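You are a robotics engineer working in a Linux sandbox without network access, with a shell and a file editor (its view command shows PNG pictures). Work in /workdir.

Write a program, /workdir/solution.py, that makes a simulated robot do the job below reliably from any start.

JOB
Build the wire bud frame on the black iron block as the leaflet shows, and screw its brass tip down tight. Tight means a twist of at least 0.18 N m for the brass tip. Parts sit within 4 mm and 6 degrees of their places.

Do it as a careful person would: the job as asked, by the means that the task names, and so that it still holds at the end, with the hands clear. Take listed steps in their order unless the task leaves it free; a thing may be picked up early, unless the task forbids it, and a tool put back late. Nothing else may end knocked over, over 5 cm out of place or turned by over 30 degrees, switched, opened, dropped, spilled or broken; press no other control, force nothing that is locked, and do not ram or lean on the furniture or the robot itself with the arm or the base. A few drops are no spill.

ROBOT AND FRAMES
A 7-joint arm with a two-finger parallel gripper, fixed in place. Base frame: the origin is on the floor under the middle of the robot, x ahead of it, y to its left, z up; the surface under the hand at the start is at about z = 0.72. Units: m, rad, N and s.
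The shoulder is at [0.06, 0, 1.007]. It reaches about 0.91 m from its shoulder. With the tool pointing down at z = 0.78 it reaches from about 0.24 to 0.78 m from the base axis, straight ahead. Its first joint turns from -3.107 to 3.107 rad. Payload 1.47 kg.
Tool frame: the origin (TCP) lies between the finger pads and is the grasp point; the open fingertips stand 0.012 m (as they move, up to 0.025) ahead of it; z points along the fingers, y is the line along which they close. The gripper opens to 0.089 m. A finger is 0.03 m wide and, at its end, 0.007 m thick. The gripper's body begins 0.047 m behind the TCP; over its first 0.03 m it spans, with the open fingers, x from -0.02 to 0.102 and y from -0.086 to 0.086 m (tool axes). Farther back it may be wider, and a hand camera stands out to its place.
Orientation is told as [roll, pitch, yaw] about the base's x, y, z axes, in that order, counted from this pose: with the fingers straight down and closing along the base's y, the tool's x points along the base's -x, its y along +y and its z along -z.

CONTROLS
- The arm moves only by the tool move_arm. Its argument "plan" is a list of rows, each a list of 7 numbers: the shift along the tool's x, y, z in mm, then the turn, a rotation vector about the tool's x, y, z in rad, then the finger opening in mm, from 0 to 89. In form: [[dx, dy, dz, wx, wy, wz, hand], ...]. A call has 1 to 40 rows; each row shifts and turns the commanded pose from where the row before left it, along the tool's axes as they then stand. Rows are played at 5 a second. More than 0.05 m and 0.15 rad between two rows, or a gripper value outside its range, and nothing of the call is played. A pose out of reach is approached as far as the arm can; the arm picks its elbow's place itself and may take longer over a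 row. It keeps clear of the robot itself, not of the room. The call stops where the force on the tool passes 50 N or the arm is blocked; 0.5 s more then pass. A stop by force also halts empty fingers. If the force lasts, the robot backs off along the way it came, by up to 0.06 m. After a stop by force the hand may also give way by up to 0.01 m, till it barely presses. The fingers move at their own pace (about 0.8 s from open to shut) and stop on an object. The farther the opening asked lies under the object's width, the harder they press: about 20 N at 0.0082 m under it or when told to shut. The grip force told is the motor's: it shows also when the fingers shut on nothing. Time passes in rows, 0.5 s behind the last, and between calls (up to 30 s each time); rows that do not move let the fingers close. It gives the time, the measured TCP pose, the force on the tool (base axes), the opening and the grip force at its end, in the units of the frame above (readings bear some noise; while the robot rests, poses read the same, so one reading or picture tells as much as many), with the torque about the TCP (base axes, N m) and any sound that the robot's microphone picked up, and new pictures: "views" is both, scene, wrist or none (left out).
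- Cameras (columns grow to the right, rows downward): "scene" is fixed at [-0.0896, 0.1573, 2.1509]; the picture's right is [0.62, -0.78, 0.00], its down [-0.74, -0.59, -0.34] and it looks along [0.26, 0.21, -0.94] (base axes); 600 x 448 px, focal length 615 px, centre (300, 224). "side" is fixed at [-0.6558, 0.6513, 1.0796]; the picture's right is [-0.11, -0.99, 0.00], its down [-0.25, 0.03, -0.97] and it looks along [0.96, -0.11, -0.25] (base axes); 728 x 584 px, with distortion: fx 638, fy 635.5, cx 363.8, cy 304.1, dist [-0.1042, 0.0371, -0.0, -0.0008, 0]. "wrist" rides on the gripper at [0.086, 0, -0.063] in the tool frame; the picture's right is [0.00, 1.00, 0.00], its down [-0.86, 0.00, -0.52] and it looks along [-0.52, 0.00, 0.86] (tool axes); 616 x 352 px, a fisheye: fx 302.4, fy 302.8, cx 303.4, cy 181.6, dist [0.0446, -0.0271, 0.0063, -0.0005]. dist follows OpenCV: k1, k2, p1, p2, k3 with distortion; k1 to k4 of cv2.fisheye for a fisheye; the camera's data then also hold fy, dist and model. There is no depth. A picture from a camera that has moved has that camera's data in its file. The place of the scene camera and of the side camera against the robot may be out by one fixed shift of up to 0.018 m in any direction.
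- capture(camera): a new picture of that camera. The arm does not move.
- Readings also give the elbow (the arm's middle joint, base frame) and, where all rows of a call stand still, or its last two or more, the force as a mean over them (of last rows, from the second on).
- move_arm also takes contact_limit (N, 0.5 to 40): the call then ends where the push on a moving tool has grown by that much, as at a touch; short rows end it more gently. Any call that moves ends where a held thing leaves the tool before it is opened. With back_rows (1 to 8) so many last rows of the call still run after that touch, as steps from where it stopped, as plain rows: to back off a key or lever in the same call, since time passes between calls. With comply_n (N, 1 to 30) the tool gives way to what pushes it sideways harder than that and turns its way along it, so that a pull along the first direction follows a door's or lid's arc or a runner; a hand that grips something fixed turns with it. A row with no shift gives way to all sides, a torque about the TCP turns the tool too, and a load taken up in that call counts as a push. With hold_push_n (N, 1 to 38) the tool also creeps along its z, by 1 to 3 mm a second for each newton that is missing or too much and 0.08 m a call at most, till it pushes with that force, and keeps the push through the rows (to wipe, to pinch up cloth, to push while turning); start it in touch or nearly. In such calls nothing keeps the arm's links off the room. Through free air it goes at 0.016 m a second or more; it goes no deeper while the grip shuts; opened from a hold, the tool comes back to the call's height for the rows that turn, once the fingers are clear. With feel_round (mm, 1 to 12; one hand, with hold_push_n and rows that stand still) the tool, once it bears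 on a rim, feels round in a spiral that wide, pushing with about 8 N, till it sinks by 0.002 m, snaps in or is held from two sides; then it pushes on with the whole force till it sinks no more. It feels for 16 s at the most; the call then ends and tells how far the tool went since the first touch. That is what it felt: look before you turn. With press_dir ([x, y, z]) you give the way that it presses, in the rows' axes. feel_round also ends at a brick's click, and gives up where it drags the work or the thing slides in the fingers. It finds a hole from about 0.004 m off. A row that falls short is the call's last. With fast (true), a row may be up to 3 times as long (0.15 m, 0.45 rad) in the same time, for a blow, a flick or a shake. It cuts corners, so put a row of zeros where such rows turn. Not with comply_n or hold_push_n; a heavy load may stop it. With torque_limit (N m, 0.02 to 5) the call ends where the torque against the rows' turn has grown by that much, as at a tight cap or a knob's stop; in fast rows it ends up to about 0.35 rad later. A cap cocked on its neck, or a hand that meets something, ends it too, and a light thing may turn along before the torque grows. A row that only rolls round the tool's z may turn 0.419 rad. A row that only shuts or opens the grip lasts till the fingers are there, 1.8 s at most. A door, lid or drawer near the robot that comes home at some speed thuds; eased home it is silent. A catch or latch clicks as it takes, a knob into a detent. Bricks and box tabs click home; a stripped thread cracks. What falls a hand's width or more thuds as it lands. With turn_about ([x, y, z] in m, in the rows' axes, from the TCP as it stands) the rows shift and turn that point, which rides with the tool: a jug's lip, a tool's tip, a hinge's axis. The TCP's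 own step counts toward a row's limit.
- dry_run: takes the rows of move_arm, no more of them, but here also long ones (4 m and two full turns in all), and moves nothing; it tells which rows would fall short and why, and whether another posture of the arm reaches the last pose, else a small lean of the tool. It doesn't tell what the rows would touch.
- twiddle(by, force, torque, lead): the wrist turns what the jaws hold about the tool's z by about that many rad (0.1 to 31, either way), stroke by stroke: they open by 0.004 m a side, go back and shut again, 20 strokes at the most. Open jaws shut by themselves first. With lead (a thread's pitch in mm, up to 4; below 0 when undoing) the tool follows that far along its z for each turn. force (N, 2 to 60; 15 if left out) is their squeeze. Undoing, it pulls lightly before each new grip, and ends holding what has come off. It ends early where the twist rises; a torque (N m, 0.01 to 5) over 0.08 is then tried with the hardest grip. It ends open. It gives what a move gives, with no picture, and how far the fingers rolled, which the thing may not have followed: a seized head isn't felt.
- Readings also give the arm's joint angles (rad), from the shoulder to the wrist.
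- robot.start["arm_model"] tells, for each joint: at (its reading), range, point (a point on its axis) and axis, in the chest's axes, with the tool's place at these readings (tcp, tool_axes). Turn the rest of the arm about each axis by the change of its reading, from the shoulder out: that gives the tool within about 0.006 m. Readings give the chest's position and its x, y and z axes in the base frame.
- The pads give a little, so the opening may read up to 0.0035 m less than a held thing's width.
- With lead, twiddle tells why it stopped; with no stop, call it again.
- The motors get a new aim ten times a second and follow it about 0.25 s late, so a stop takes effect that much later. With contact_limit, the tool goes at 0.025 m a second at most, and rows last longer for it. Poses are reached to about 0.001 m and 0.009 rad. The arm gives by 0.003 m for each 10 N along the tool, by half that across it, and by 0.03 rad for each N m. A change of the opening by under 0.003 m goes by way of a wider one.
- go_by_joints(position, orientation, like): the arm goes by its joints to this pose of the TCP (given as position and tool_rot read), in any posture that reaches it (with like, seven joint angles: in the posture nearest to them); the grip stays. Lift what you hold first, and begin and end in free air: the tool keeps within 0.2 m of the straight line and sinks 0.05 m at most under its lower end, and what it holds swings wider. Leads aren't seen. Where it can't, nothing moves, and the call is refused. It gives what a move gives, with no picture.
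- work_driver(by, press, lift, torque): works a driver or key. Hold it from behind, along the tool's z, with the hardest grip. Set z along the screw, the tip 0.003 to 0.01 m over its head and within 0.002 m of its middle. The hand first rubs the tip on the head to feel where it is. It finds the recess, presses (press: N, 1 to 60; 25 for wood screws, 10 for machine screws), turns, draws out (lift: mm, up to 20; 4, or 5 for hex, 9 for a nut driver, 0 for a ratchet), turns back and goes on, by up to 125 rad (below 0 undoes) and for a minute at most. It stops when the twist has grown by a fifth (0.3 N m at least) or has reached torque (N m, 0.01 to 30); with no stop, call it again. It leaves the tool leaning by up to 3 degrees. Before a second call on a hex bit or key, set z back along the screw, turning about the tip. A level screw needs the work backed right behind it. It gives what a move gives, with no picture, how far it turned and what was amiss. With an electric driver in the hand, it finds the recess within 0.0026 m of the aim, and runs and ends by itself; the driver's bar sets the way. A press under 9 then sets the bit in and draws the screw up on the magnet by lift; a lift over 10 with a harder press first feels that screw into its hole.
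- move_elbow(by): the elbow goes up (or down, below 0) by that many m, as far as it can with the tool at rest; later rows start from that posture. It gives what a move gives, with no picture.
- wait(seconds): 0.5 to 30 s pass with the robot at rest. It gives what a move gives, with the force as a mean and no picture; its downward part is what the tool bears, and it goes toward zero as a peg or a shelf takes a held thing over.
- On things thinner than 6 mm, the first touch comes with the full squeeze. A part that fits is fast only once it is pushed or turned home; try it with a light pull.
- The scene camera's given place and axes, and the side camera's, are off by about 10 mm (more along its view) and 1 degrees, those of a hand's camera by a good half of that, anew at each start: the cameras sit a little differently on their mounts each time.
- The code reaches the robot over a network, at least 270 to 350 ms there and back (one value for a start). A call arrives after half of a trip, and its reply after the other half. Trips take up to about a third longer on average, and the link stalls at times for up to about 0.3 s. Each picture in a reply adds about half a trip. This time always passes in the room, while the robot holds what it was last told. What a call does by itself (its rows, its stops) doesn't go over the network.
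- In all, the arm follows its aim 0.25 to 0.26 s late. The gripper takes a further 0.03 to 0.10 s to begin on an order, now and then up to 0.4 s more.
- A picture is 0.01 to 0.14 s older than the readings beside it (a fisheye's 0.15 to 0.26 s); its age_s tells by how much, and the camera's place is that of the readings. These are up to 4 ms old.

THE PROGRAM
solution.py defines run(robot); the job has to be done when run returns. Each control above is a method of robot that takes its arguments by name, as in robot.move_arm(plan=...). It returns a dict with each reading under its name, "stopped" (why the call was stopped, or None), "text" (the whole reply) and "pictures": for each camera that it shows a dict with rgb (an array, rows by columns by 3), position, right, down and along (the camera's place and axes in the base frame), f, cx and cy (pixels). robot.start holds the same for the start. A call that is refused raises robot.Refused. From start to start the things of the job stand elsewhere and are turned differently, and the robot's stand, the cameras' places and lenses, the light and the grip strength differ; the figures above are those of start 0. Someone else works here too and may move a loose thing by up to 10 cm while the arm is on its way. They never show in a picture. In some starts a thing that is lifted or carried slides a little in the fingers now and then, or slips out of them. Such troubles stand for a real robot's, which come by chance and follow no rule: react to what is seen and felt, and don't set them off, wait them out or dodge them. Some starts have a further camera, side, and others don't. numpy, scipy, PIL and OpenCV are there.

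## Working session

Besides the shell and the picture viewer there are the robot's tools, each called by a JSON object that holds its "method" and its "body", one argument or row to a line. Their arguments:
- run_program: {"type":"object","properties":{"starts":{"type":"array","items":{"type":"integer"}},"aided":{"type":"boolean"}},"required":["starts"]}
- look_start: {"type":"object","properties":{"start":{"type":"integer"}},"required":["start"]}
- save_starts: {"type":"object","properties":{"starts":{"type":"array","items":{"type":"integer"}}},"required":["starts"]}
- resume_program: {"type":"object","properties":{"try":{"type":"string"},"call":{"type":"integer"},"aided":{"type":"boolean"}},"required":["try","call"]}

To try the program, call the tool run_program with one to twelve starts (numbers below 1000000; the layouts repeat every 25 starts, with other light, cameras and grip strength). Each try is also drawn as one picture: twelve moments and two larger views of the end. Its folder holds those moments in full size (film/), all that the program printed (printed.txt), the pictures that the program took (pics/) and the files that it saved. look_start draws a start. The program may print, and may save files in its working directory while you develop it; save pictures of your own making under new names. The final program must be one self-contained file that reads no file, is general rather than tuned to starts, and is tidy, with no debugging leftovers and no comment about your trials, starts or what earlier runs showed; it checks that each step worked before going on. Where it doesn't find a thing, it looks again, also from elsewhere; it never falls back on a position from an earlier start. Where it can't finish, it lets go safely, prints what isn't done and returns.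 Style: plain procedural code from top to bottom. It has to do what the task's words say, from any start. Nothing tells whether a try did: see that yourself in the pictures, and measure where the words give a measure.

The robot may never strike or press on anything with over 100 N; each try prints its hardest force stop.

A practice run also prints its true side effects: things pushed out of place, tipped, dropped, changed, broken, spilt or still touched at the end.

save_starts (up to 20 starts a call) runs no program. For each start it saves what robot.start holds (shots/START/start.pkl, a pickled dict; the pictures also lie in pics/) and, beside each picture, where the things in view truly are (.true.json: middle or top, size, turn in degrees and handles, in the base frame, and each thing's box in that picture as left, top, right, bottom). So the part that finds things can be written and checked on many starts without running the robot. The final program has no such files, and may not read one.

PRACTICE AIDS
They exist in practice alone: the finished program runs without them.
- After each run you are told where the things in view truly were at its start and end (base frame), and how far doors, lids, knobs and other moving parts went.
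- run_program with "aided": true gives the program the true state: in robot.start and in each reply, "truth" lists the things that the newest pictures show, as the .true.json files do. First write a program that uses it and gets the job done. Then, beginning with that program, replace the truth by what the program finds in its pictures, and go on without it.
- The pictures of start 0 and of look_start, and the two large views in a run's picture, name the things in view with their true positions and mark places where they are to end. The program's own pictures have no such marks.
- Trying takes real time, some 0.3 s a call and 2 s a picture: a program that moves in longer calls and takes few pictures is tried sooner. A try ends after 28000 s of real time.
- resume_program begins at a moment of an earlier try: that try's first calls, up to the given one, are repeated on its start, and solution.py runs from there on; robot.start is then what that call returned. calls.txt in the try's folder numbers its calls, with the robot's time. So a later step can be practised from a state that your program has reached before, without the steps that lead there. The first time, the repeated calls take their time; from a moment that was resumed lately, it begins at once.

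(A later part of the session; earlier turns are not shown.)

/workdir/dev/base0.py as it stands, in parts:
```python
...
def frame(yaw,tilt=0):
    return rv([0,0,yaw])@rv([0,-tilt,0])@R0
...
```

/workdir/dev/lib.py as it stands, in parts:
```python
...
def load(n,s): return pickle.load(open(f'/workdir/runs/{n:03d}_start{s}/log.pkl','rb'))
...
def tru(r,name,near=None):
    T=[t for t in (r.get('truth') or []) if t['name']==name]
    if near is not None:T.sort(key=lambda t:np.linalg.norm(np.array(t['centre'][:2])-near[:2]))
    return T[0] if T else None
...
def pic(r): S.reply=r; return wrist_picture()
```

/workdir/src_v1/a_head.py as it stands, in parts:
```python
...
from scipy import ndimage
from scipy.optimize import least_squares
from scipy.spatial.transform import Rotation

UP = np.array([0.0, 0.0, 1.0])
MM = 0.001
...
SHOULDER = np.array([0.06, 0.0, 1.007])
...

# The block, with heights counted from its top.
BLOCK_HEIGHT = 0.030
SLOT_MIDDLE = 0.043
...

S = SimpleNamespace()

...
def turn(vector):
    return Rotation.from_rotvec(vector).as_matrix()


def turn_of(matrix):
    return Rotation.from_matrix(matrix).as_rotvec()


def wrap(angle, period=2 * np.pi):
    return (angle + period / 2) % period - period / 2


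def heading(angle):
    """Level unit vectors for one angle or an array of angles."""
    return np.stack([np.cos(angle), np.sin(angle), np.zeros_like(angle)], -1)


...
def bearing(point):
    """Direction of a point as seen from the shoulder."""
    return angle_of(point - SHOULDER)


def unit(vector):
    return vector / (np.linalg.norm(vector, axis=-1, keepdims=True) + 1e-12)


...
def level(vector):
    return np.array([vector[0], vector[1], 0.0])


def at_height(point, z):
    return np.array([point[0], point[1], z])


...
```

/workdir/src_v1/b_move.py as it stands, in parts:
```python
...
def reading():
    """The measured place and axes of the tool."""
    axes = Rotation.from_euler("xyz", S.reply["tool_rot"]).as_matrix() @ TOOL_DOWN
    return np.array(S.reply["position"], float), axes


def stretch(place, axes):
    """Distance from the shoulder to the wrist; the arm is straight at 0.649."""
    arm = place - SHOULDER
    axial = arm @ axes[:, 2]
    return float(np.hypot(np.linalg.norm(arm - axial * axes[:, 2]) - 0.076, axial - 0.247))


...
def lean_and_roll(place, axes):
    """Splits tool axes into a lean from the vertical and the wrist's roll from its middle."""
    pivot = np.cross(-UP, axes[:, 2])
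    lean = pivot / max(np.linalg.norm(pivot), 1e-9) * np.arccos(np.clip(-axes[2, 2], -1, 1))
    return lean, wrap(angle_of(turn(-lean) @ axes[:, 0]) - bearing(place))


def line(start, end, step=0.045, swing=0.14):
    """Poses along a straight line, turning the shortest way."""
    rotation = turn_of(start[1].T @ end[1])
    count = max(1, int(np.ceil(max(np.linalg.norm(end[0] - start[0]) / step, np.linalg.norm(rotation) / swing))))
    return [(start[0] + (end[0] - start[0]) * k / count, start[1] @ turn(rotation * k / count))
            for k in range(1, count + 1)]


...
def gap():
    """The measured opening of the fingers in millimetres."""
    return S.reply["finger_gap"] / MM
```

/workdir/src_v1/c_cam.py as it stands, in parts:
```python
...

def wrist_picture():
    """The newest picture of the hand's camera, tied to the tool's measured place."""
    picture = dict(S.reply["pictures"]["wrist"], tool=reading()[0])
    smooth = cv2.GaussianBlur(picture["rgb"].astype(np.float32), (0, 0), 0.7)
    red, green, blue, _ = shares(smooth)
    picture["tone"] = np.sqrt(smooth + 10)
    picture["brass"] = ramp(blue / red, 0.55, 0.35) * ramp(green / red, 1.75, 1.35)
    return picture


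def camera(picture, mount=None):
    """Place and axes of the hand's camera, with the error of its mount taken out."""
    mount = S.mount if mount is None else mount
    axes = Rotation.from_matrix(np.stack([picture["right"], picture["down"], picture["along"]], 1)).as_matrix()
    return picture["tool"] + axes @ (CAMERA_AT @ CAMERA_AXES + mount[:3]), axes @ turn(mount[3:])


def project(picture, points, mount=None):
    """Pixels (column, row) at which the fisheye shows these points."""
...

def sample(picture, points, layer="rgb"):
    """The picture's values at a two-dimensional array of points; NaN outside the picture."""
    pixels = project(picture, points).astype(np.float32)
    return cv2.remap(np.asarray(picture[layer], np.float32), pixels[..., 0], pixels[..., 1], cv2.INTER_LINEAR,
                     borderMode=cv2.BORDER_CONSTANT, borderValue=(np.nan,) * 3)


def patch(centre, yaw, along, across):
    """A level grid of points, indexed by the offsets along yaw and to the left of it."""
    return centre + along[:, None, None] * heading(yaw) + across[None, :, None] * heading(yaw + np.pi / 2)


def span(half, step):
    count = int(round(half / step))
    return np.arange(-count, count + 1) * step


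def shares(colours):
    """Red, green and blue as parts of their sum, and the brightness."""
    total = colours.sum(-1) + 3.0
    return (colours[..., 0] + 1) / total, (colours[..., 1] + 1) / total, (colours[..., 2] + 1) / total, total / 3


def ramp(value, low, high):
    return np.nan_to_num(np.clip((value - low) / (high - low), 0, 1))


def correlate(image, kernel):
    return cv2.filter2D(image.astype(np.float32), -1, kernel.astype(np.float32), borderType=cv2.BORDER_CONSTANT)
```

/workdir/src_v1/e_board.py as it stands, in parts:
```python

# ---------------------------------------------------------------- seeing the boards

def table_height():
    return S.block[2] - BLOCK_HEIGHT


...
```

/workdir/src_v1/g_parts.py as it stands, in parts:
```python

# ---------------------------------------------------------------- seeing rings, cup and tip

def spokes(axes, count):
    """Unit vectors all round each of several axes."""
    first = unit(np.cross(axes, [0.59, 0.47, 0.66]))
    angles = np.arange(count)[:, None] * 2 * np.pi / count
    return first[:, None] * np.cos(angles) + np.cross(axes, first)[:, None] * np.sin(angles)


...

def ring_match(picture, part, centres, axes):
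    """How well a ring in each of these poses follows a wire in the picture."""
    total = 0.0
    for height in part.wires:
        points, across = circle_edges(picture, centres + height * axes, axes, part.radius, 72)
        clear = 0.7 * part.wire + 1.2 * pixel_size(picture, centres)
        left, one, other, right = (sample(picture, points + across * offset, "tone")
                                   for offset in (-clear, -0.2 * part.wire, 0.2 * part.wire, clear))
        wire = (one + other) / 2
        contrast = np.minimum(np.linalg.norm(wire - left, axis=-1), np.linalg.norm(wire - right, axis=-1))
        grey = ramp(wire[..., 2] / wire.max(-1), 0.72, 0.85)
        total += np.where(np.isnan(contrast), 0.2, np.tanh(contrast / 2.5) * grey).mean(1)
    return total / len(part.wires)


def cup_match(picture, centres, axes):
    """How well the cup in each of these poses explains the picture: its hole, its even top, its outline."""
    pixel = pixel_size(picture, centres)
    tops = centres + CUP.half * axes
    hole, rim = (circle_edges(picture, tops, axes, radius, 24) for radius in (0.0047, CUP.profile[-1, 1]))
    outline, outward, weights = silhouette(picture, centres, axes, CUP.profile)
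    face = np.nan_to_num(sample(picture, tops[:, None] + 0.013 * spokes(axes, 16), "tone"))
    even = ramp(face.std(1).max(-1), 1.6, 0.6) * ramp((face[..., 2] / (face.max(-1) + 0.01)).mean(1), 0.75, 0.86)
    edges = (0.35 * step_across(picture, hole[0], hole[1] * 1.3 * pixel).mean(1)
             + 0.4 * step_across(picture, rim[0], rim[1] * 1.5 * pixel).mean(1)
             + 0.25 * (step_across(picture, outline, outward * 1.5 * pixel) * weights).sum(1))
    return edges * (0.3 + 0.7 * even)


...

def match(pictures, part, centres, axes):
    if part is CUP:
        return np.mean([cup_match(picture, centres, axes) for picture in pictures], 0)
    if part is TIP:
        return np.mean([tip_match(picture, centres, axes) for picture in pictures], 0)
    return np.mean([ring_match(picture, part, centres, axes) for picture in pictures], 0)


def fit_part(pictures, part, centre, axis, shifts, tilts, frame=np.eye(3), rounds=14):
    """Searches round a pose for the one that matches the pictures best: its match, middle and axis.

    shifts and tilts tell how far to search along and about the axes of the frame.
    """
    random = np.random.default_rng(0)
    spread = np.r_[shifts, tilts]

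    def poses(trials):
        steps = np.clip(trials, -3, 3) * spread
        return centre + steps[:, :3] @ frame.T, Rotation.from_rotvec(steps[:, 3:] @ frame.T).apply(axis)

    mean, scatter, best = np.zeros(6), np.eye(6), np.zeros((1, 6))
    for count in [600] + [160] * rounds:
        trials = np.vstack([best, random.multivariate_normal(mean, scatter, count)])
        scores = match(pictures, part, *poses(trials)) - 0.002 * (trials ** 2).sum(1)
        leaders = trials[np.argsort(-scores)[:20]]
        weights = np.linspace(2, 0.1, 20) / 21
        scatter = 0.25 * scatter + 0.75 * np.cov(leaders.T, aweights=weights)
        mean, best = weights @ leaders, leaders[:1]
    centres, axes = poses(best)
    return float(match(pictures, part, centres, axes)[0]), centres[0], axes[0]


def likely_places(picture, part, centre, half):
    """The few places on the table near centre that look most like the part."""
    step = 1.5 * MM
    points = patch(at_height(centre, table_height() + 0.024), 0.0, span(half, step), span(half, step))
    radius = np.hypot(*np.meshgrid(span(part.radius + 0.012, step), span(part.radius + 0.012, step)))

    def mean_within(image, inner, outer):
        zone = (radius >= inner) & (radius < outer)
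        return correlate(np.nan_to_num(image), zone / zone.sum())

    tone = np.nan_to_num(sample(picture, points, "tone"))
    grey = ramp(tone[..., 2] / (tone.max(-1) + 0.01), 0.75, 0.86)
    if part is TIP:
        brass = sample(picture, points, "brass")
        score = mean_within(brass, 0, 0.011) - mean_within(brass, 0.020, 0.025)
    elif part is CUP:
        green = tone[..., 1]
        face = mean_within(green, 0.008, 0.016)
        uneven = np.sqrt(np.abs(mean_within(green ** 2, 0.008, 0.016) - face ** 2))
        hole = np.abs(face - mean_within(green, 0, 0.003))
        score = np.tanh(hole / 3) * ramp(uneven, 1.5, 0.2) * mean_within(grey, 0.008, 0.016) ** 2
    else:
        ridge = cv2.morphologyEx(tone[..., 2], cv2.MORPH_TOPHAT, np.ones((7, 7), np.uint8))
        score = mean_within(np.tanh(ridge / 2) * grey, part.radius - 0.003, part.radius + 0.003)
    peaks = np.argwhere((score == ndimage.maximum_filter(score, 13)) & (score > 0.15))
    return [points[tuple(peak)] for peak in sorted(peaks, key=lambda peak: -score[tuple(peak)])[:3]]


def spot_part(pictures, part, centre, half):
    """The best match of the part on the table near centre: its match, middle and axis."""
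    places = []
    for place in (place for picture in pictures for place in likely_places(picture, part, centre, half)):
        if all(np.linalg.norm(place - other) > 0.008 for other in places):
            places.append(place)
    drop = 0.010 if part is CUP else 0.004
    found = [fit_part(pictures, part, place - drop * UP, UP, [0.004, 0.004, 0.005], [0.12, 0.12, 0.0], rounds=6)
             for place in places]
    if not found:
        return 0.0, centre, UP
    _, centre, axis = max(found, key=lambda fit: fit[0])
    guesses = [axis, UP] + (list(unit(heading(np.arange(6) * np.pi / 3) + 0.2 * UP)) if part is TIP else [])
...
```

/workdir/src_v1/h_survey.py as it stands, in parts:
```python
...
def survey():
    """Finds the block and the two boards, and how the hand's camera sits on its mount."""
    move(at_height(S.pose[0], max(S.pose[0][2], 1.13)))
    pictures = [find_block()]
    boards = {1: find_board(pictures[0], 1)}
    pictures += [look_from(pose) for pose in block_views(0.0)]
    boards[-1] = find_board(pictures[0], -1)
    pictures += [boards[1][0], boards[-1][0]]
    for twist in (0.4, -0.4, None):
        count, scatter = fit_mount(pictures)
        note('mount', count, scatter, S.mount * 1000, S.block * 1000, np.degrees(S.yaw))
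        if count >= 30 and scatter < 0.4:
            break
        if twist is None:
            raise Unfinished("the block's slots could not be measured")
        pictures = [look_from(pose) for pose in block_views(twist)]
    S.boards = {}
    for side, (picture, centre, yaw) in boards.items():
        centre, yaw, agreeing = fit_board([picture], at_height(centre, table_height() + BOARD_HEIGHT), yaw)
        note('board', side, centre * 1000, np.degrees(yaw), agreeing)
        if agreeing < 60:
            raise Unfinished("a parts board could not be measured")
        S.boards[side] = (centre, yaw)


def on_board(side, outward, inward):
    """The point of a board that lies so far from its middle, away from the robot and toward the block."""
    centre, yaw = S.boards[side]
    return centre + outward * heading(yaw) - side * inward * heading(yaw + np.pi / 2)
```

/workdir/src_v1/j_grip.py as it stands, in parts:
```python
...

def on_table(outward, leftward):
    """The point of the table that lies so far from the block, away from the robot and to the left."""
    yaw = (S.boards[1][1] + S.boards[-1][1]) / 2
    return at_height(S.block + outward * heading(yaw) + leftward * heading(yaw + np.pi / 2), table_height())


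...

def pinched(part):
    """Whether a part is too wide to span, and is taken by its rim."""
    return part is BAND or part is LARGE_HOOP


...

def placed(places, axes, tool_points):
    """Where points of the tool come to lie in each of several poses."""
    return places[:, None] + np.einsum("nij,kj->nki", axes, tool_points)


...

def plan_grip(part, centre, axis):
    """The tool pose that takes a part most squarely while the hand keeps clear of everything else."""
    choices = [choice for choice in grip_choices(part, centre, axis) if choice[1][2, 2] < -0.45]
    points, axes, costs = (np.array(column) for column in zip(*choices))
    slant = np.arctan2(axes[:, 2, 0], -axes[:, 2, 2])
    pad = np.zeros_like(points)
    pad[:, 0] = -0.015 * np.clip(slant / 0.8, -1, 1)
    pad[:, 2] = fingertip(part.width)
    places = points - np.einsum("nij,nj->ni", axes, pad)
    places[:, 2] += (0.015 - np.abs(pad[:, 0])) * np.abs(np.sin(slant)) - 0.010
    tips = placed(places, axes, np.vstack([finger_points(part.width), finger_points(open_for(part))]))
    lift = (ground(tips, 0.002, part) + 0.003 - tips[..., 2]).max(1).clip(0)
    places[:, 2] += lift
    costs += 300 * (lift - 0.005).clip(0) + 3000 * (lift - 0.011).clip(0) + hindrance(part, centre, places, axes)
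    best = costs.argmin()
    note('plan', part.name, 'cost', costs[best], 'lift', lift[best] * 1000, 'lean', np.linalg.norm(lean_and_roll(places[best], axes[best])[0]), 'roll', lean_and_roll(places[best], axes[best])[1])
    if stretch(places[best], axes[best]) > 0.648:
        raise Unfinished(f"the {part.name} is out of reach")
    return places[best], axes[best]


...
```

```bash
cd /workdir && python3 - <<'EOF'
s=open('src/a_head.py').read()
a=s.index('# The block, with heights');b=s.index('S = SimpleNamespace()')
s=s[:a]+'''# The block, with heights counted from its top. Its rod ends in the threaded stud.
BLOCK_RADIUS, BLOCK_HEIGHT, ROD_HEIGHT = 0.070, 0.030, 0.227
SLOT_MIDDLE, SLOT_DEPTH = 0.043, 0.024

# The two parts boards, left (1) and right (-1): half sizes and places, away from the robot and toward the block.
BOARD_HEIGHT = 0.009
BOARD_HALF = np.array([0.100, 0.190])
HOLDERS = [(-0.020, 0.158), (-0.020, 0.116), (-0.020, 0.074), (-0.020, 0.032)]
HOLDER_HALF, HOLDER_HEIGHT, RAIL_HEIGHT = (0.026, 0.012), 0.027, 0.020
RAILS = {1: [((-0.020, -0.090), (0.005, 0.052)), ((0.020, -0.090), (0.005, 0.052))],
         -1: [((0.0, -0.030), (0.086, 0.005)), ((0.0, -0.110), (0.086, 0.005))]}
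FREE_SPOTS = [(1, 0.055, 0.100), (1, 0.055, 0.020), (1, -0.065, 0.090), (-1, 0.055, 0.100), (-1, 0.055, 0.030),
              (-1, -0.065, 0.090), (-1, 0.0, -0.070)]

# The leaflet leans behind the block: half its width, its depth, its height and its slope.
LEAFLET_HALF, LEAFLET_DEPTH, LEAFLET_HEIGHT, LEAFLET_SLOPE = 0.210, 0.193, 0.265, 2.0

# A rib's wires in millimetres, outward and upward from the middle of its foot's lower edge.
RIB_WIRES = [
    [(15, 24), (18.5, 33), (28.5, 48), (37, 63), (41.5, 76), (42, 94), (38.5, 112), (32, 128), (23, 144), (11.5, 158),
     (-1.5, 174), (-10.5, 186), (-19, 198), (-25.5, 212), (-26.5, 233)],
    [(-15, 24), (-12, 37), (-5, 48.5), (4, 63), (12.5, 78), (14.5, 94), (13, 110), (9, 125), (3.5, 139), (-9, 166),
     (-19, 186), (-25, 200), (-27, 214)],
    [(18, 33), (-5, 48.5), (37, 63), (12.5, 78), (42, 94), (13, 110), (32, 128), (3.5, 139), (12, 157), (-9, 166)],
    [(42, 74.5), (55, 74.5)], [(26, 140.5), (38, 140.5)], [(-10, 186), (3, 186)]]
RIB_FOOT = np.array([-0.013, 0.0, -0.110])
RIB_GRIP, RIB_PRONG, RIB_HEIGHT = (0.009, 0.169), (0.054, 0.075), 0.234

# Where a fallen rib can be taken by its edges: outward, upward, the slant of the edges and the width there.
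RIB_EDGE_GRIPS = [(7, 40, 0.52, 32.5), (14, 52, 0.52, 32.0), (26.8, 100, -0.05, 32.0), (24.5, 114, -0.2, 29.6),
                  (2, 162, -0.5, 20.0)]

# The parts. Heights count from a part's middle, and seat is that middle's height over the block's top.
# The fingers take a part at the height grip, where it is width millimetres thick.
RIB = SimpleNamespace(name="rib", radius=0.117, width=3.0, wire=0.0026)
BAND = SimpleNamespace(name="woven band", radius=0.0905, half=0.0115, seat=0.0635, grip=0.006, width=4.0,
                       wire=0.0032, wires=(-0.010, 0.010), home=(1, 0.0, -0.090))
LARGE_HOOP = SimpleNamespace(name="large hoop", radius=0.0725, half=0.0035, seat=0.121, grip=0.0, width=6.5,
                             wire=0.005, wires=(0.0,), home=(-1, 0.0, -0.070))
SMALL_HOOP = SimpleNamespace(name="small hoop", radius=0.036, half=0.0035, seat=0.166, grip=0.0, width=77.0,
                             wire=0.005, wires=(0.0,), home=(1, 0.0, -0.090))
CUP = SimpleNamespace(name="crown cup", radius=0.025, half=0.011, seat=0.205, grip=-0.001, width=50.0,
                      profile=np.array([(-11, 25), (4, 25), (11, 21)]) * MM)
TIP = SimpleNamespace(name="brass tip", radius=0.013, half=0.018, seat=0.234, grip=-0.010, width=26.0,
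                      profile=np.array([(-18, 13), (-4.5, 13), (0, 11.2), (8, 5.8), (18, 1.3)]) * MM)
RINGS = (BAND, LARGE_HOOP, SMALL_HOOP)
PARTS = (*RINGS, CUP, TIP)

THREAD_PITCH, TWIST = 1.25, 0.27

# Places to look at when a part is sought: from the block, away from the robot and to the left, and the camera's side.
TABLE_SWEEP = [(0.05, -0.3, 0.0), (-0.1, -0.25, 0.0), (-0.03, -0.5, -1.0), (-0.1, -0.05, 2.3), (0.12, -0.15, -1.5),
               (0.0, 0.3, 0.0), (-0.1, 0.15, -2.3), (0.12, 0.15, 1.5), (-0.03, 0.5, 1.0), (0.0, -0.35, 2.0)]

# Offsets in millimetres at which a rib's foot is tried on its slot: along and across it.
SLOT_PROBES = ([(0, 0), (0, 0), (-2.5, 0), (2.5, 0), (-5, 0), (5, 0), (0, 1.5), (0, -1.5), (-7.5, 0), (7.5, 0)]
               + [(along, across) for along in (-2.5, 2.5, -5, 5) for across in (1.5, -1.5)]
               + [(-10, 0), (10, 0), (-12.5, 0), (12.5, 0), (0, 3), (0, -3)])
WIDE_PROBES = sorted(((along, across) for along in np.arange(-4, 5, 2) for across in np.arange(-6, 7, 1.2)),
                     key=lambda probe: np.hypot(1.5 * probe[0], probe[1]))

# Offsets in millimetres at which a part is tried on the stud: along and across the fingers' closing line.
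STUD_PROBES = [(0, 0), (0, 1.4), (0, -1.4), (1.2, 0), (-1.2, 0), (0, 0), (0, 2.8), (0, -2.8),
               (1.2, 1.4), (-1.2, 1.4), (1.2, -1.4), (-1.2, -1.4), (0, 0), (0, 4.2), (0, -4.2), (0, 0)]

'''+s[b:]
s=s.replace("from scipy.optimize import least_squares\n","from scipy.optimize import least_squares\nfrom scipy.spatial import cKDTree\n")
s+='''

def placed(places, axes, points):
    """Where points that ride with a body come to lie in each of its poses."""
    return places[..., None, :] + points @ np.swapaxes(axes, -1, -2)


def axes_about(axis):
    """Axes whose third is the given one, and whose first is level."""
    first = unit(np.cross(UP, axis)) if abs(axis[2]) < 0.99999 else heading(0.0)
    return np.stack([first, np.cross(axis, first), axis], 1)


def along_wires(wires, step):
    """Evenly spread points on some polylines, and the direction of the line at each."""
    points, directions = [], []
    for wire in wires:
        for start, end in zip(wire, wire[1:]):
            count = max(1, round(np.linalg.norm(end - start) / step))
            points += [start + (end - start) * (k + 0.5) / count for k in range(count)]
            directions += [unit(end - start)] * count
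    return np.array(points), np.array(directions)


def circle(radius, height, count):
    return radius * heading(np.linspace(0, 2 * np.pi, count + 1)) + height * UP


def shape_parts():
    """Gives each part its points in its own axes; those of wire parts come with the wire's direction."""
    wires = [np.insert(np.array(wire) * MM, 1, 0.0, axis=1) + RIB_FOOT for wire in RIB_WIRES]
    RIB.points, RIB.directions = along_wires(wires, 0.007)
    for ring in RINGS:
        ring.points, ring.directions = along_wires([circle(ring.radius, height, 72) for height in ring.wires], 1.0)
    for solid in (CUP, TIP):
        solid.points = np.vstack([circle(radius, height, 16) for height, radius in solid.profile])
'''
open('src/a_head.py','w').write(s)

s=open('src/c_cam.py').read()
a=s.index('def wrist_picture');b=s.index('def camera(')
s=s[:a]+'''def wrist_picture():
    """The newest picture of the hand's camera, tied to the tool's measured place, with the fingers blanked out."""
    place, axes = reading()
    picture = dict(S.reply["pictures"]["wrist"], tool=place)
    smooth = cv2.GaussianBlur(picture["rgb"].astype(np.float32), (0, 0), 0.7)
    red, green, blue, _ = shares(smooth)
    picture["tone"] = np.sqrt(smooth + 10)
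    picture["brass"] = ramp(blue / red, 0.55, 0.35) * ramp(green / red, 1.75, 1.35)
    for box in box_points(hand_boxes(np.array([gap()])))[0, :4]:
        for finger in (box[box[:, 1] > 0], box[box[:, 1] < 0]):
            if len(finger):
                outline = cv2.convexHull(project(picture, placed(place, axes, finger)).round().astype(np.int32))
                cv2.fillConvexPoly(picture["tone"], outline, (np.nan,) * 3)
    return picture


'''+s[b:]
a=s.index('def sample(');b=s.index('def patch(')
s=s[:a]+'''def look_up(picture, pixels, layer):
    """The picture's values at a two-dimensional array of pixels; NaN outside the picture."""
    return cv2.remap(np.asarray(picture[layer], np.float32), pixels.astype(np.float32), None, cv2.INTER_LINEAR,
                     borderMode=cv2.BORDER_CONSTANT, borderValue=(np.nan,) * 3)


def sample(picture, points, layer="rgb"):
    return look_up(picture, project(picture, points), layer)


'''+s[b:]
open('src/c_cam.py','w').write(s)

s=open('src/g_parts.py').read()
a=s.index('def ring_match');b=s.index('def cup_match')
s=s[:a]+'''def greyness(tone):
    return ramp(tone[..., 2] / (tone.max(-1) + 0.01), 0.72, 0.85)


def wire_strength(left, wire, right):
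    """How clearly a grey wire stands out from the colours on both sides of it, from 0 to 1; NaN where hidden."""
    contrast = np.minimum(np.linalg.norm(wire - left, axis=-1), np.linalg.norm(wire - right, axis=-1))
    return np.tanh(contrast / 2.5) * greyness(wire)


def wire_match(picture, part, centres, axes):
    """How well a rib or a ring in each of these poses follows wires in the picture."""
    points = placed(centres, axes, part.points)
    across = unit(np.cross(placed(0 * centres, axes, part.directions), points - camera(picture)[0]))
    pixels = project(picture, points)
    width = project(picture, points + part.wire * across) - pixels
    clear = 0.7 * width + 1.2 * unit(width)
    left, one, other, right = (look_up(picture, pixels + offset, "tone")
                               for offset in (-clear, -0.2 * width, 0.2 * width, clear))
    return np.nan_to_num(wire_strength(left, (one + other) / 2, right), nan=0.3).mean(1)


'''+s[b:]
a=s.index('def match(');b=s.index('def likely_places')
s=s[:a]+'''def match(pictures, part, centres, axes):
    if part is CUP or part is TIP:
        solid_match = cup_match if part is CUP else tip_match
        return np.mean([solid_match(picture, centres, axes[..., 2]) for picture in pictures], 0)
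    return np.mean([wire_match(picture, part, centres, axes) for picture in pictures], 0)


def best_pose(rating, pose, shifts, tilts, frame, rounds):
    """Searches round a pose, so far along and about the axes of the frame, for the best rating and its pose."""
    random = np.random.default_rng(0)

    def poses(trials):
        steps = np.clip(trials, -3, 3) * np.r_[shifts, tilts]
        return pose[0] + steps[:, :3] @ frame.T, turn(steps[:, 3:] @ frame.T) @ pose[1]

    mean, scatter, best = np.zeros(6), np.eye(6), np.zeros((1, 6))
    for count in [600] + [160] * rounds:
        trials = np.vstack([best, random.multivariate_normal(mean, scatter, count)])
        leaders = trials[np.argsort(0.002 * (trials ** 2).sum(1) - rating(*poses(trials)))[:20]]
        weights = np.linspace(2, 0.1, 20) / 21
        scatter = 0.25 * scatter + 0.75 * np.cov(leaders.T, aweights=weights)
        mean, best = weights @ leaders, leaders[:1]
    centres, axes = poses(best)
    return float(rating(centres, axes)[0]), (centres[0], axes[0])


def fit_part(pictures, part, pose, shifts, tilts, frame=None, rounds=14):
    """The match and the pose of the part that explain the pictures best; the frame is the part's own by default."""
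    return best_pose(lambda *poses: match(pictures, part, *poses), pose, shifts, tilts,
                     pose[1] if frame is None else frame, rounds)


def best_of(fits):
    return max(fits, key=lambda fit: fit[0], default=(0.0, None))


'''+s[b:]
a=s.index('def likely_places')
s=s[:a]+'''def likely_places(picture, part, centre, half):
    """The few places on the table near centre that look most like a round part."""
    step = 1.5 * MM
    points = patch(at_height(centre, table_height() + 0.024), 0.0, span(half, step), span(half, step))
    radius = np.hypot(*np.meshgrid(span(part.radius + 0.012, step), span(part.radius + 0.012, step)))

    def mean_within(image, inner, outer):
        zone = (radius >= inner) & (radius < outer)
        return correlate(np.nan_to_num(image), zone / zone.sum())

    tone = np.nan_to_num(sample(picture, points, "tone"))
    if part is TIP:
        brass = sample(picture, points, "brass")
        score = mean_within(brass, 0, 0.011) - mean_within(brass, 0.020, 0.025)
    elif part is CUP:
        green = tone[..., 1]
        face = mean_within(green, 0.008, 0.016)
        uneven = np.sqrt(np.abs(mean_within(green ** 2, 0.008, 0.016) - face ** 2))
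        hole = np.abs(face - mean_within(green, 0, 0.003))
        score = np.tanh(hole / 3) * ramp(uneven, 1.5, 0.2) * mean_within(greyness(tone), 0.008, 0.016) ** 2
    else:
        ridge = cv2.morphologyEx(tone[..., 2], cv2.MORPH_TOPHAT, np.ones((7, 7), np.uint8))
        score = mean_within(np.tanh(ridge / 2) * greyness(tone), part.radius - 0.003, part.radius + 0.003)
    score *= ground(points) < table_height() + HOLDER_HEIGHT + MM
    peaks = np.argwhere((score == ndimage.maximum_filter(score, 13)) & (score > 0.15))
    return [points[tuple(peak)] for peak in sorted(peaks, key=lambda peak: -score[tuple(peak)])[:3]]


def spot_round_part(pictures, part, centre, half):
    """The match and the pose of a ring, the cup or the tip, if it lies on the table near centre."""
    places = []
    for place in (place for picture in pictures for place in likely_places(picture, part, centre, half)):
        if all(np.linalg.norm(place - other) > 0.008 for other in places):
            places.append(place)
    drop = 0.010 if part is CUP else 0.004
    _, pose = best_of(fit_part(pictures, part, (place - drop * UP, np.eye(3)), [0.004, 0.004, 0.005], [0.12, 0.12, 0],
                               rounds=6) for place in places)
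    if pose is None:
        return 0.0, None
    guesses = [pose[1][:, 2], UP] + (list(unit(heading(np.arange(6) * np.pi / 3) + 0.2 * UP)) if part is TIP else [])
    tilt = 0.25 if part is TIP else 0.003 / part.radius
    return best_of(fit_part(pictures, part, (pose[0], axes_about(guess)), [0.003] * 3, [tilt, tilt, 0])
                   for guess in guesses)


def thin_wires(picture):
    """For each pixel, how clearly a thin wire runs through or beside it."""
    tone = picture["tone"]
    strengths = [wire_strength(np.roll(tone, step, (0, 1)), tone, np.roll(tone, (-step[0], -step[1]), (0, 1)))
                 for step in ((0, 3), (2, 2), (3, 0), (2, -2))]
    return cv2.GaussianBlur(cv2.dilate(np.nan_to_num(np.max(strengths, 0), nan=0.3), np.ones((3, 3))), (0, 0), 0.8)


def spot_rib(pictures, centre, half):
    """The match and the pose of a rib that lies or leans anywhere near centre, other than the standing ones."""
    step, random = 3 * MM, np.random.default_rng(0)
    floor = patch(at_height(centre, table_height()), 0.0, span(half, step), span(half, step))
    heights = np.arange(0.0, 0.27, step)
    cells = floor[:, :, None] + heights[:, None] * UP
    views = [np.nan_to_num(sample(dict(picture, wires=thin_wires(picture)), cells.reshape(len(cells), -1, 3), "wires"),
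                           nan=0.3) for picture in pictures]
    wires = np.prod(views, 0).reshape(cells.shape[:3]) ** (1 / len(views))
    wires *= (cells[..., 2] > ground(floor)[..., None] - step) & (ground(floor) < table_height() + 0.15)[..., None]
    strong = np.argwhere(wires > 0.35)
    known = cKDTree(obstacles(RIB)).query(cells[tuple(strong.T)], distance_upper_bound=0.008)[0] < np.inf
    wires[tuple(strong[known].T)] = 0.2
    near_wire = np.pad(ndimage.uniform_filter(ndimage.maximum_filter(wires, 3), 3), 1)

    def rating(centres, axes, every=2):
        index = ((placed(centres, axes, RIB.points[::every]) - cells[0, 0, 0]) / step + 1.5).astype(int)
        return near_wire[tuple(np.moveaxis(np.clip(index, 0, np.array(near_wire.shape) - 1), -1, 0))].mean(1)

    peaks = np.argwhere((wires == ndimage.maximum_filter(wires, 3)) & (wires > 0.4))
    ends = cells[tuple(peaks[np.argsort(-wires[tuple(peaks.T)])[:1200]].T)]
    gaps = np.linalg.norm(ends[:, None] - ends, axis=-1)
    pairs = np.argwhere((gaps > 0.09) & (gaps < 0.17))
    if len(pairs) == 0:
        return 0.0, None
    shares_along = np.linspace(0.1, 0.9, 9)[:, None, None]
    lines = ends[pairs[:, 0]] * shares_along + ends[pairs[:, 1]] * (1 - shares_along)
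    joined = ndimage.maximum_filter(wires, 5)[tuple(np.moveaxis(((lines - cells[0, 0, 0]) / step).round().astype(int), -1, 0))]
    pairs = pairs[np.argsort(-joined.mean(0))[:20000]]
    first, second = ends[pairs[random.integers(len(pairs), size=150000)].T]
    own_gaps = np.linalg.norm(RIB.points[:, None] - RIB.points, axis=-1) * (RIB.points[:, None, 2] < RIB.points[:, 2])
    order = np.argsort(own_gaps, None)
    chosen = np.searchsorted(own_gaps.ravel()[order], np.linalg.norm(second - first, axis=1) + random.normal(0, MM, len(first)))
    low, high = (RIB.points[index] for index in np.unravel_index(order[chosen], own_gaps.shape))

    def frames(along, aside):
        aside = unit(np.cross(along, aside))
        return np.stack([unit(along), aside, np.cross(unit(along), aside)], -1)

    axes = frames(second - first, random.normal(size=first.shape)) @ frames(high - low, np.eye(3)[1]).swapaxes(1, 2)
    centres = first - (axes @ low[..., None])[..., 0]
    guesses = []
    for index in np.argsort(-rating(centres, axes, 4))[:2000]:
        if len(guesses) < 24 and all(np.linalg.norm(centres[index] - other[0]) + 0.02 * np.linalg.norm(axes[index] - other[1])
                                     > 0.025 for other in guesses):
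            guesses.append((centres[index], axes[index]))
    rough = [best_pose(rating, pose, [0.004] * 3, [0.05, 0.05, 0.2], pose[1], 6)[1] for pose in guesses]
    fits = sorted((fit_part(pictures, RIB, pose, [0.0015] * 3, [0.02, 0.02, 0.1], rounds=3) for pose in rough),
                  key=lambda fit: -fit[0])
    note('ribfits', len(peaks), len(pairs), np.array([fit[0] for fit in fits[:8]]))
    return best_of(fit_part(pictures, RIB, pose, [0.002] * 3, [0.02, 0.02, 0.1]) for _, pose in fits[:3])
'''
s=s.replace("# ---------------------------------------------------------------- seeing rings, cup and tip","# ---------------------------------------------------------------- seeing loose parts")
s=s.replace("""    face = np.nan_to_num(sample(picture, tops[:, None] + 0.013 * spokes(axes, 16), "tone"))
    even = ramp(face.std(1).max(-1), 1.6, 0.6) * ramp((face[..., 2] / (face.max(-1) + 0.01)).mean(1), 0.75, 0.86)""","""    face = np.nan_to_num(sample(picture, tops[:, None] + 0.013 * spokes(axes, 16), "tone"))
    even = ramp(face.std(1).max(-1), 1.6, 0.6) * greyness(face.mean(1))""")
open('src/g_parts.py','w').write(s)

s=open('src/e_board.py').read()
s=s.replace("seeing the boards","seeing the boards and the leaflet")
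s+='''

def spot_leaflet(pictures):
    """The middle of the leaflet's lower edge and its yaw: where paper begins behind the block's cloth."""
    step = 4 * MM
    x, y = np.meshgrid(span(0.024, step), span(LEAFLET_HALF + 0.04, step), indexing="ij")
    inner = (x > 0) & (np.abs(y) < LEAFLET_HALF)
    kernel = inner / inner.sum() - ~inner / (~inner).sum()
    fits = []
    for yaw in table_yaw() + span(0.3, 0.025):
        points = patch(on_table(0.17, 0.05), yaw, span(0.1, step), span(0.4, step))
        colours = np.array([sample(picture, points) for picture in pictures])
        red, green, _, light = shares(colours)
        paper = ramp(green - red, 0.06, 0.02) * ramp(red - green, 0.06, 0.03) * ramp(light, 50, 80)
        score = correlate(paper.sum(0) / np.maximum(np.isfinite(light).sum(0), 1) - 0.5, kernel)
        fits.append((score.max(), (points[np.unravel_index(score.argmax(), score.shape)], yaw)))
    return best_of(fits)
'''
open('src/e_board.py','w').write(s)
EOF
cat > src/i_room.py <<'EOF'


# ---------------------------------------------------------------- what is in the way

def table_yaw():
    return (S.boards[1][1] + S.boards[-1][1]) / 2


def on_table(outward, leftward):
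    """The point of the table that lies so far from the block, away from the robot and to the left."""
    return at_height(S.block + outward * heading(table_yaw()) + leftward * heading(table_yaw() + np.pi / 2),
                     table_height())


def ground(points, margin=0.0):
    """The height of the table, the boards, the block or the leaflet within margin of each point."""
    heights = BLOCK_HEIGHT * (np.linalg.norm((points - S.block)[..., :2], axis=-1) < BLOCK_RADIUS + margin)
    for side, (centre, yaw) in S.boards.items():
        outward, inward = (points - centre) @ heading(yaw), (points - centre) @ heading(yaw - side * np.pi / 2)
        boxes = ([((0, 0), BOARD_HALF, BOARD_HEIGHT)] + [(*rail, RAIL_HEIGHT) for rail in RAILS[side]]
                 + [(holder, HOLDER_HALF, HOLDER_HEIGHT) for holder in HOLDERS])
        for middle, half, height in boxes:
            beyond = np.maximum(np.abs(outward - middle[0]) - half[0], np.abs(inward - middle[1]) - half[1])
            heights = np.maximum(heights, height * (beyond < margin))
    edge, yaw = S.leaflet
    behind, aside = (points - edge) @ heading(yaw) + margin, (points - edge) @ heading(yaw + np.pi / 2)
    under = (np.abs(aside) < LEAFLET_HALF + margin) & (behind < LEAFLET_DEPTH + 2 * margin)
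    return table_height() + np.maximum(heights, under * np.minimum(behind * LEAFLET_SLOPE, LEAFLET_HEIGHT))


def standing(stand):
    """The pose of a rib that stands upright in a slot or a holder."""
    axes = turn(UP * stand.yaw)
    return stand.foot - axes @ RIB_FOOT, axes


def obstacles(but, stands=None):
    """Points on the rod, on the standing ribs and on all parts but one."""
    rod = S.block + np.linspace(0, ROD_HEIGHT, 30)[:, None, None] * UP + circle(0.004, 0.0, 3)
    ribs = [placed(*standing(stand), RIB.points) for stand in (S.slots + S.holders if stands is None else stands)
            if stand.filled]
    parts = [placed(*S.poses[part.name], part.points) for part in PARTS if part is not but and part.name in S.poses]
    return np.vstack([*rod, *ribs, *parts])


def fingertip(opening):
    """How far the fingers' ends stand ahead of the TCP; they swing on links 55 mm long."""
    return (55 * np.sqrt(1 - ((opening - 18) / 110) ** 2) - 30.5) * MM


def hand_boxes(openings):
    """For each opening, boxes round one half of the hand: four on the finger, then body, camera and wrist."""
    side, end = openings / 2, fingertip(openings) / MM
    boxes = [(-15, side, end - 17, 15, side + 7, end), (-15, side, end - 42, 15, side + 13, end - 17),
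             (-15, side, end - 58, 15, side + 20, end - 42), (-15, side, -47, 15, side + 34, end - 58),
             (-22, 0, -90, 22, np.maximum(52, side + 42), -47), (22, 0, -100, 110, 20, -54), (-45, 0, -290, 45, 50, -90)]
    return np.stack([np.stack(np.broadcast_arrays(side, *box)[1:], -1) for box in boxes], 1) * MM


def box_points(boxes):
    """Points on each of the hand's boxes and on its mirror image."""
    parts = np.stack(np.meshgrid((0, 0.5, 1), (0, 1), (0, 0.5, 1)), -1).reshape(-1, 3)
    points = boxes[..., None, :3] * (1 - parts) + boxes[..., None, 3:] * parts
    return np.concatenate([points, points * [1, -1, 1]], -2)


def crowding(room, wanted):
    """The cost of having less room than is wanted; from BLOCKED on there is none."""
    return 3 * (1 - room / wanted).clip(0, 1) ** 2 + (room < 0) * (BLOCKED - 2000 * room)


def cost_of_points(points, places, axes, openings):
    """For each tool pose, the cost of the hand's and the forearm's nearness to some points."""
    local = (points - places[:, None]) @ axes
    local[..., 1] = np.abs(local[..., 1])
    costs = np.zeros(len(places))
    for box, wanted in zip(hand_boxes(openings).swapaxes(0, 1), HAND_ROOM):
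        beyond = np.maximum(box[:, None, :3] - local, local - box[:, None, 3:])
        room = np.maximum(np.maximum(beyond[..., 0], beyond[..., 1]), beyond[..., 2]).min(1)
        costs += crowding(room - 1.5 * MM, wanted)
    return costs + crowding(cKDTree(points).query(forearm(places, axes))[0].min(1) - FOREARM_RADIUS, 0.02)


def cost_of_ground(places, axes, openings):
    """For each tool pose, the cost of the hand's and the forearm's nearness to the ground."""
    costs = np.zeros(len(places))
    for box, wanted in zip(box_points(hand_boxes(openings)).swapaxes(0, 1), HAND_ROOM):
        points = placed(places, axes, box)
        room = [(points[..., 2] - ground(points, margin)).min(1) for margin in (0.2 * wanted, wanted)]
        costs += crowding(np.minimum(room[0], room[1].clip(0.3 * wanted)), wanted)
    arm = forearm(places, axes)
    return costs + crowding((arm[..., 2] - ground(arm, 0.04)).min(1) - FOREARM_RADIUS, 0.02)


def forearm(places, axes):
    """Points along the forearm for each tool pose, with the elbow up."""
    arm = places - SHOULDER
    across = unit(arm - axes[..., 2] * (arm * axes[..., 2]).sum(-1, keepdims=True))
    wrist = arm - 0.247 * axes[..., 2] - 0.076 * across
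    reach = np.linalg.norm(wrist, axis=-1, keepdims=True)
    rise = np.arccos(np.clip((reach ** 2 + 0.351 ** 2 - 0.298 ** 2) / (2 * 0.351 * reach), -1, 1))
    upward = unit(UP - wrist * wrist[:, 2:] / reach ** 2)
    toward_elbow = np.sin(rise) * upward - np.cos(rise) * wrist / reach
    return SHOULDER + wrist[:, None] + np.linspace(0, 0.3, 7)[:, None] * toward_elbow[:, None]


def cost_of_posture(places, axes):
    """For each tool pose, the cost of a stretched arm, a twisted wrist and a long turn to get there."""
    costs = []
    for pose in zip(places, axes):
        lean, roll = lean_and_roll(*pose)
        inward = lean @ heading(bearing(pose[0]) + np.pi / 2)
        costs.append(crowding(0.645 - stretch(*pose), 0.012) + 0.3 * abs(roll) + 5 * max(0.0, abs(roll) - 2.4)
                     + 30 * max(0.0, inward - 0.5) + 0.5 * np.linalg.norm(turn_of(S.pose[1].T @ pose[1])))
    return np.array(costs)


def backed_off(places, axes, distance):
    """Where the tool is on its way from or to a grip: first back and up, then straight up."""
    return places + min(distance, 0.07) * unit(UP - axes[..., 2]) + max(distance - 0.07, 0.0) * UP


def hindrance(places, axes, openings, points):
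    """For each tool pose, the cost of getting there past the ground and the points."""
    points = points[np.linalg.norm(level(places.mean(0)) - points * [1, 1, 0], axis=1) < 0.45]
    costs = []
    for way in (backed_off(places, axes, distance) for distance in (0.0, 0.03, 0.07, 0.14)):
        costs.append(cost_of_ground(way, axes, openings) + (len(points) and cost_of_points(points, way, axes, openings)))
    return np.max(costs, 0) + cost_of_posture(places, axes)
EOF
git mv 2>/dev/null; mv src/i_ribs.py src/l_ribs.py
python3 - <<'EOF'
s=open('/workdir/src/a_head.py').read()
s=s.replace("""
# The block, with heights""","""FOREARM_RADIUS = 0.055

# The room that each box of the hand should have, from the fingertips to the wrist, and the cost of a collision.
HAND_ROOM = np.array([4, 5, 8, 10, 16, 16, 20]) * MM
BLOCKED = 100.0

# The block, with heights""",1)
open('/workdir/src/a_head.py','w').write(s)
s=open('/workdir/src/j_grip.py').read()
a=s.index('def on_table');b=s.index('def pinched')
open('/workdir/src/j_grip.py','w').write(s[:a]+s[b:s.index('def placed')]+s[s.index('def plan_grip'):])
s=open('/workdir/src/h_survey.py').read()
s=s.replace("""        S.boards[side] = (centre, yaw)
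""","""        S.boards[side] = (centre, yaw)
    score, S.leaflet = spot_leaflet(pictures)
    note('leaflet', score, S.leaflet[0] * 1000, np.degrees(S.leaflet[1]))
    if score < 0.3:
        S.leaflet = (on_table(0.115, 0.05), table_yaw())


def lay_out():
    \"\"\"Notes the slots, the holders with their ribs, and the rings on their rails.\"\"\"
    ways = sorted(S.yaw + np.arange(8) * np.pi / 4, key=lambda way: wrap(way - bearing(S.block)))
    S.slots = [SimpleNamespace(foot=S.block + SLOT_MIDDLE * heading(way) - SLOT_DEPTH * UP, yaw=way, depth=SLOT_DEPTH,
                               filled=False) for pair in zip(ways[4:], ways[3::-1]) for way in pair]
    S.holders = [SimpleNamespace(foot=on_board(side, *holder), yaw=S.boards[side][1], filled=True,
                                 depth=HOLDER_HEIGHT - BOARD_HEIGHT) for holder in HOLDERS for side in (1, -1)]
    S.poses = {ring.name: at_home(ring) for ring in RINGS}


def at_home(ring):
    height = BOARD_HEIGHT if ring is BAND else RAIL_HEIGHT
    return at_height(on_board(*ring.home), table_height() + height + ring.half), np.eye(3)
""")
open('/workdir/src/h_survey.py','w').write(s)
EOF
echo 'shape_parts()' >> dev/lib.py
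cat > dev/r3.py <<'EOF'
exec(open('dev/lib.py').read())
def note(*a): print(*a,end=' ')
GT=pickle.load(open('dev/ribgt.pkl','rb'))
def setup(L,i):
    vars(S).update(L[i]['state'])
    ps=[pic(r) for r in L[:12] if r.get('pictures') and r['tag'] is None]
    sc,S.leaflet=spot_leaflet(ps);lay_out()
    seen={}
    T=[t for t in L[i]['truth']+L[i-1]['truth']+L[i-2]['truth'] if t['name']=='wire rib' and t['tilt']<7]
    for st in S.slots+S.holders: st.filled=any(np.linalg.norm(np.array(t['centre'][:2])-standing(st)[0][:2])<.015 for t in T)
    return sc
if __name__=='__main__':
  for (s,i),(c,R) in list(GT.items())[int(sys.argv[1])::2]:
    L=load(18,s);sc=setup(L,i-1);t=[tru(r,'leaflet') for r in L[:12] if tru(r,'leaflet')][0];y=np.radians(t['yaw']+90)
    print(s,i,'leaf %.2f'%sc,((S.leaflet[0]-np.array(t['centre'])+.0965*heading(y))@turn(UP*y))[:2]*1000,round(np.degrees(wrap(S.leaflet[1]-y))),end=' ')
    ps=[pic(L[j]) for j in range(i-3,i)];t0=time.time()
    sc,pose=spot_rib(ps,S.drop,0.3)
    c=c+R@np.array([-.00095,0,-.007])
    print('-> %.2f true %.2f'%(sc,fit_part(ps,RIB,(c,R),[.001]*3,[.01]*3,rounds=4)[0]),(pose[0]-c)*1000,round(np.degrees(np.linalg.norm(turn_of(R.T@pose[1]))),1),'%.0fs'%(time.time()-t0))
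EOF
export OMP_NUM_THREADS=1; python3 dev/r3.py 0 > v/o0 2>&1 & python3 dev/r3.py 1 > v/o1 2>&1; wait; cat v/o0 v/o1
```

```text
1 20 leaf 0.85 [-0.74  1.38] 1 ribfits 5910 20000 [0.51 0.49 0.44 0.44 0.4  0.39 0.38 0.38] -> 0.51 true 0.51 [-0.22  0.02  0.56] 0.7 17s
3 38 leaf 0.82 [2.57 0.82] 1 ribfits 7319 20000 [0.48 0.41 0.4  0.4  0.4  0.4  0.39 0.38] -> 0.49 true 0.41 [-242.86  164.25   86.3 ] 85.3 10s
4 77 leaf 0.83 [-1.28 -2.02] 0 ribfits 6189 20000 [0.57 0.57 0.56 0.56 0.56 0.54 0.49 0.46] -> 0.59 true 0.59 [-0.45 -0.67  0.73] 1.3 10s
5 40 leaf 0.84 [0.66 3.19] 0 ribfits 5390 20000 [0.52 0.48 0.47 0.46 0.44 0.43 0.42 0.42] -> 0.53 true 0.43 [ 55.21  13.04 111.15] 145.7 10s
9 82 leaf 0.90 [1.31 3.41] 0 ribfits 6791 20000 [0.56 0.43 0.42 0.42 0.42 0.42 0.42 0.42] -> 0.58 true 0.53 [-82.91 144.38  72.96] 103.4 10s
10 45 leaf 0.86 [0.77 2.21] 0 ribfits 6079 20000 [0.65 0.65 0.64 0.64 0.63 0.62 0.61 0.6 ] -> 0.67 true 0.56 [ 37.78 -20.95 -31.74] 99.8 11s
7 66 leaf 0.77 [ 0.64 -0.81] 0 ribfits 6226 20000 [0.57 0.57 0.53 0.5  0.49 0.48 0.47 0.46] -> 0.60 true 0.44 [130.2   62.28 -61.06] 90.6 10s
1 31 leaf 0.85 [-0.74  1.38] 1 ribfits 5815 20000 [0.67 0.57 0.54 0.46 0.45 0.45 0.45 0.44] -> 0.68 true 0.42 [90.4  49.16 20.78] 153.4 17s
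4 46 leaf 0.83 [-1.28 -2.02] 0 ribfits 6627 20000 [0.68 0.51 0.51 0.51 0.49 0.49 0.48 0.48] -> 0.69 true 0.57 [  66.44 -101.39   14.67] 151.4 10s
5 19 leaf 0.84 [0.66 3.19] 0 ribfits 5903 20000 [0.65 0.65 0.64 0.63 0.62 0.5  0.39 0.38] -> 0.67 true 0.50 [  85.37 -108.02    8.94] 74.8 10s
9 49 leaf 0.90 [1.31 3.41] 0 ribfits 6699 20000 [0.69 0.63 0.63 0.62 0.61 0.6  0.6  0.6 ] -> 0.70 true 0.56 [42.83 67.07  8.96] 68.4 10s
11 70 leaf 0.91 [-0.27  1.97] 0 ribfits 6338 20000 [0.47 0.43 0.41 0.38 0.37 0.37 0.37 0.37] -> 0.48 true 0.53 [ 57.22 -38.12  48.01] 119.5 10s
7 55 leaf 0.77 [ 0.64 -0.81] 0 ribfits 6235 20000 [0.69 0.68 0.67 0.66 0.66 0.64 0.64 0.64] -> 0.69 true 0.44 [ 148.15 -107.44 -104.16] 113.9 11s
```

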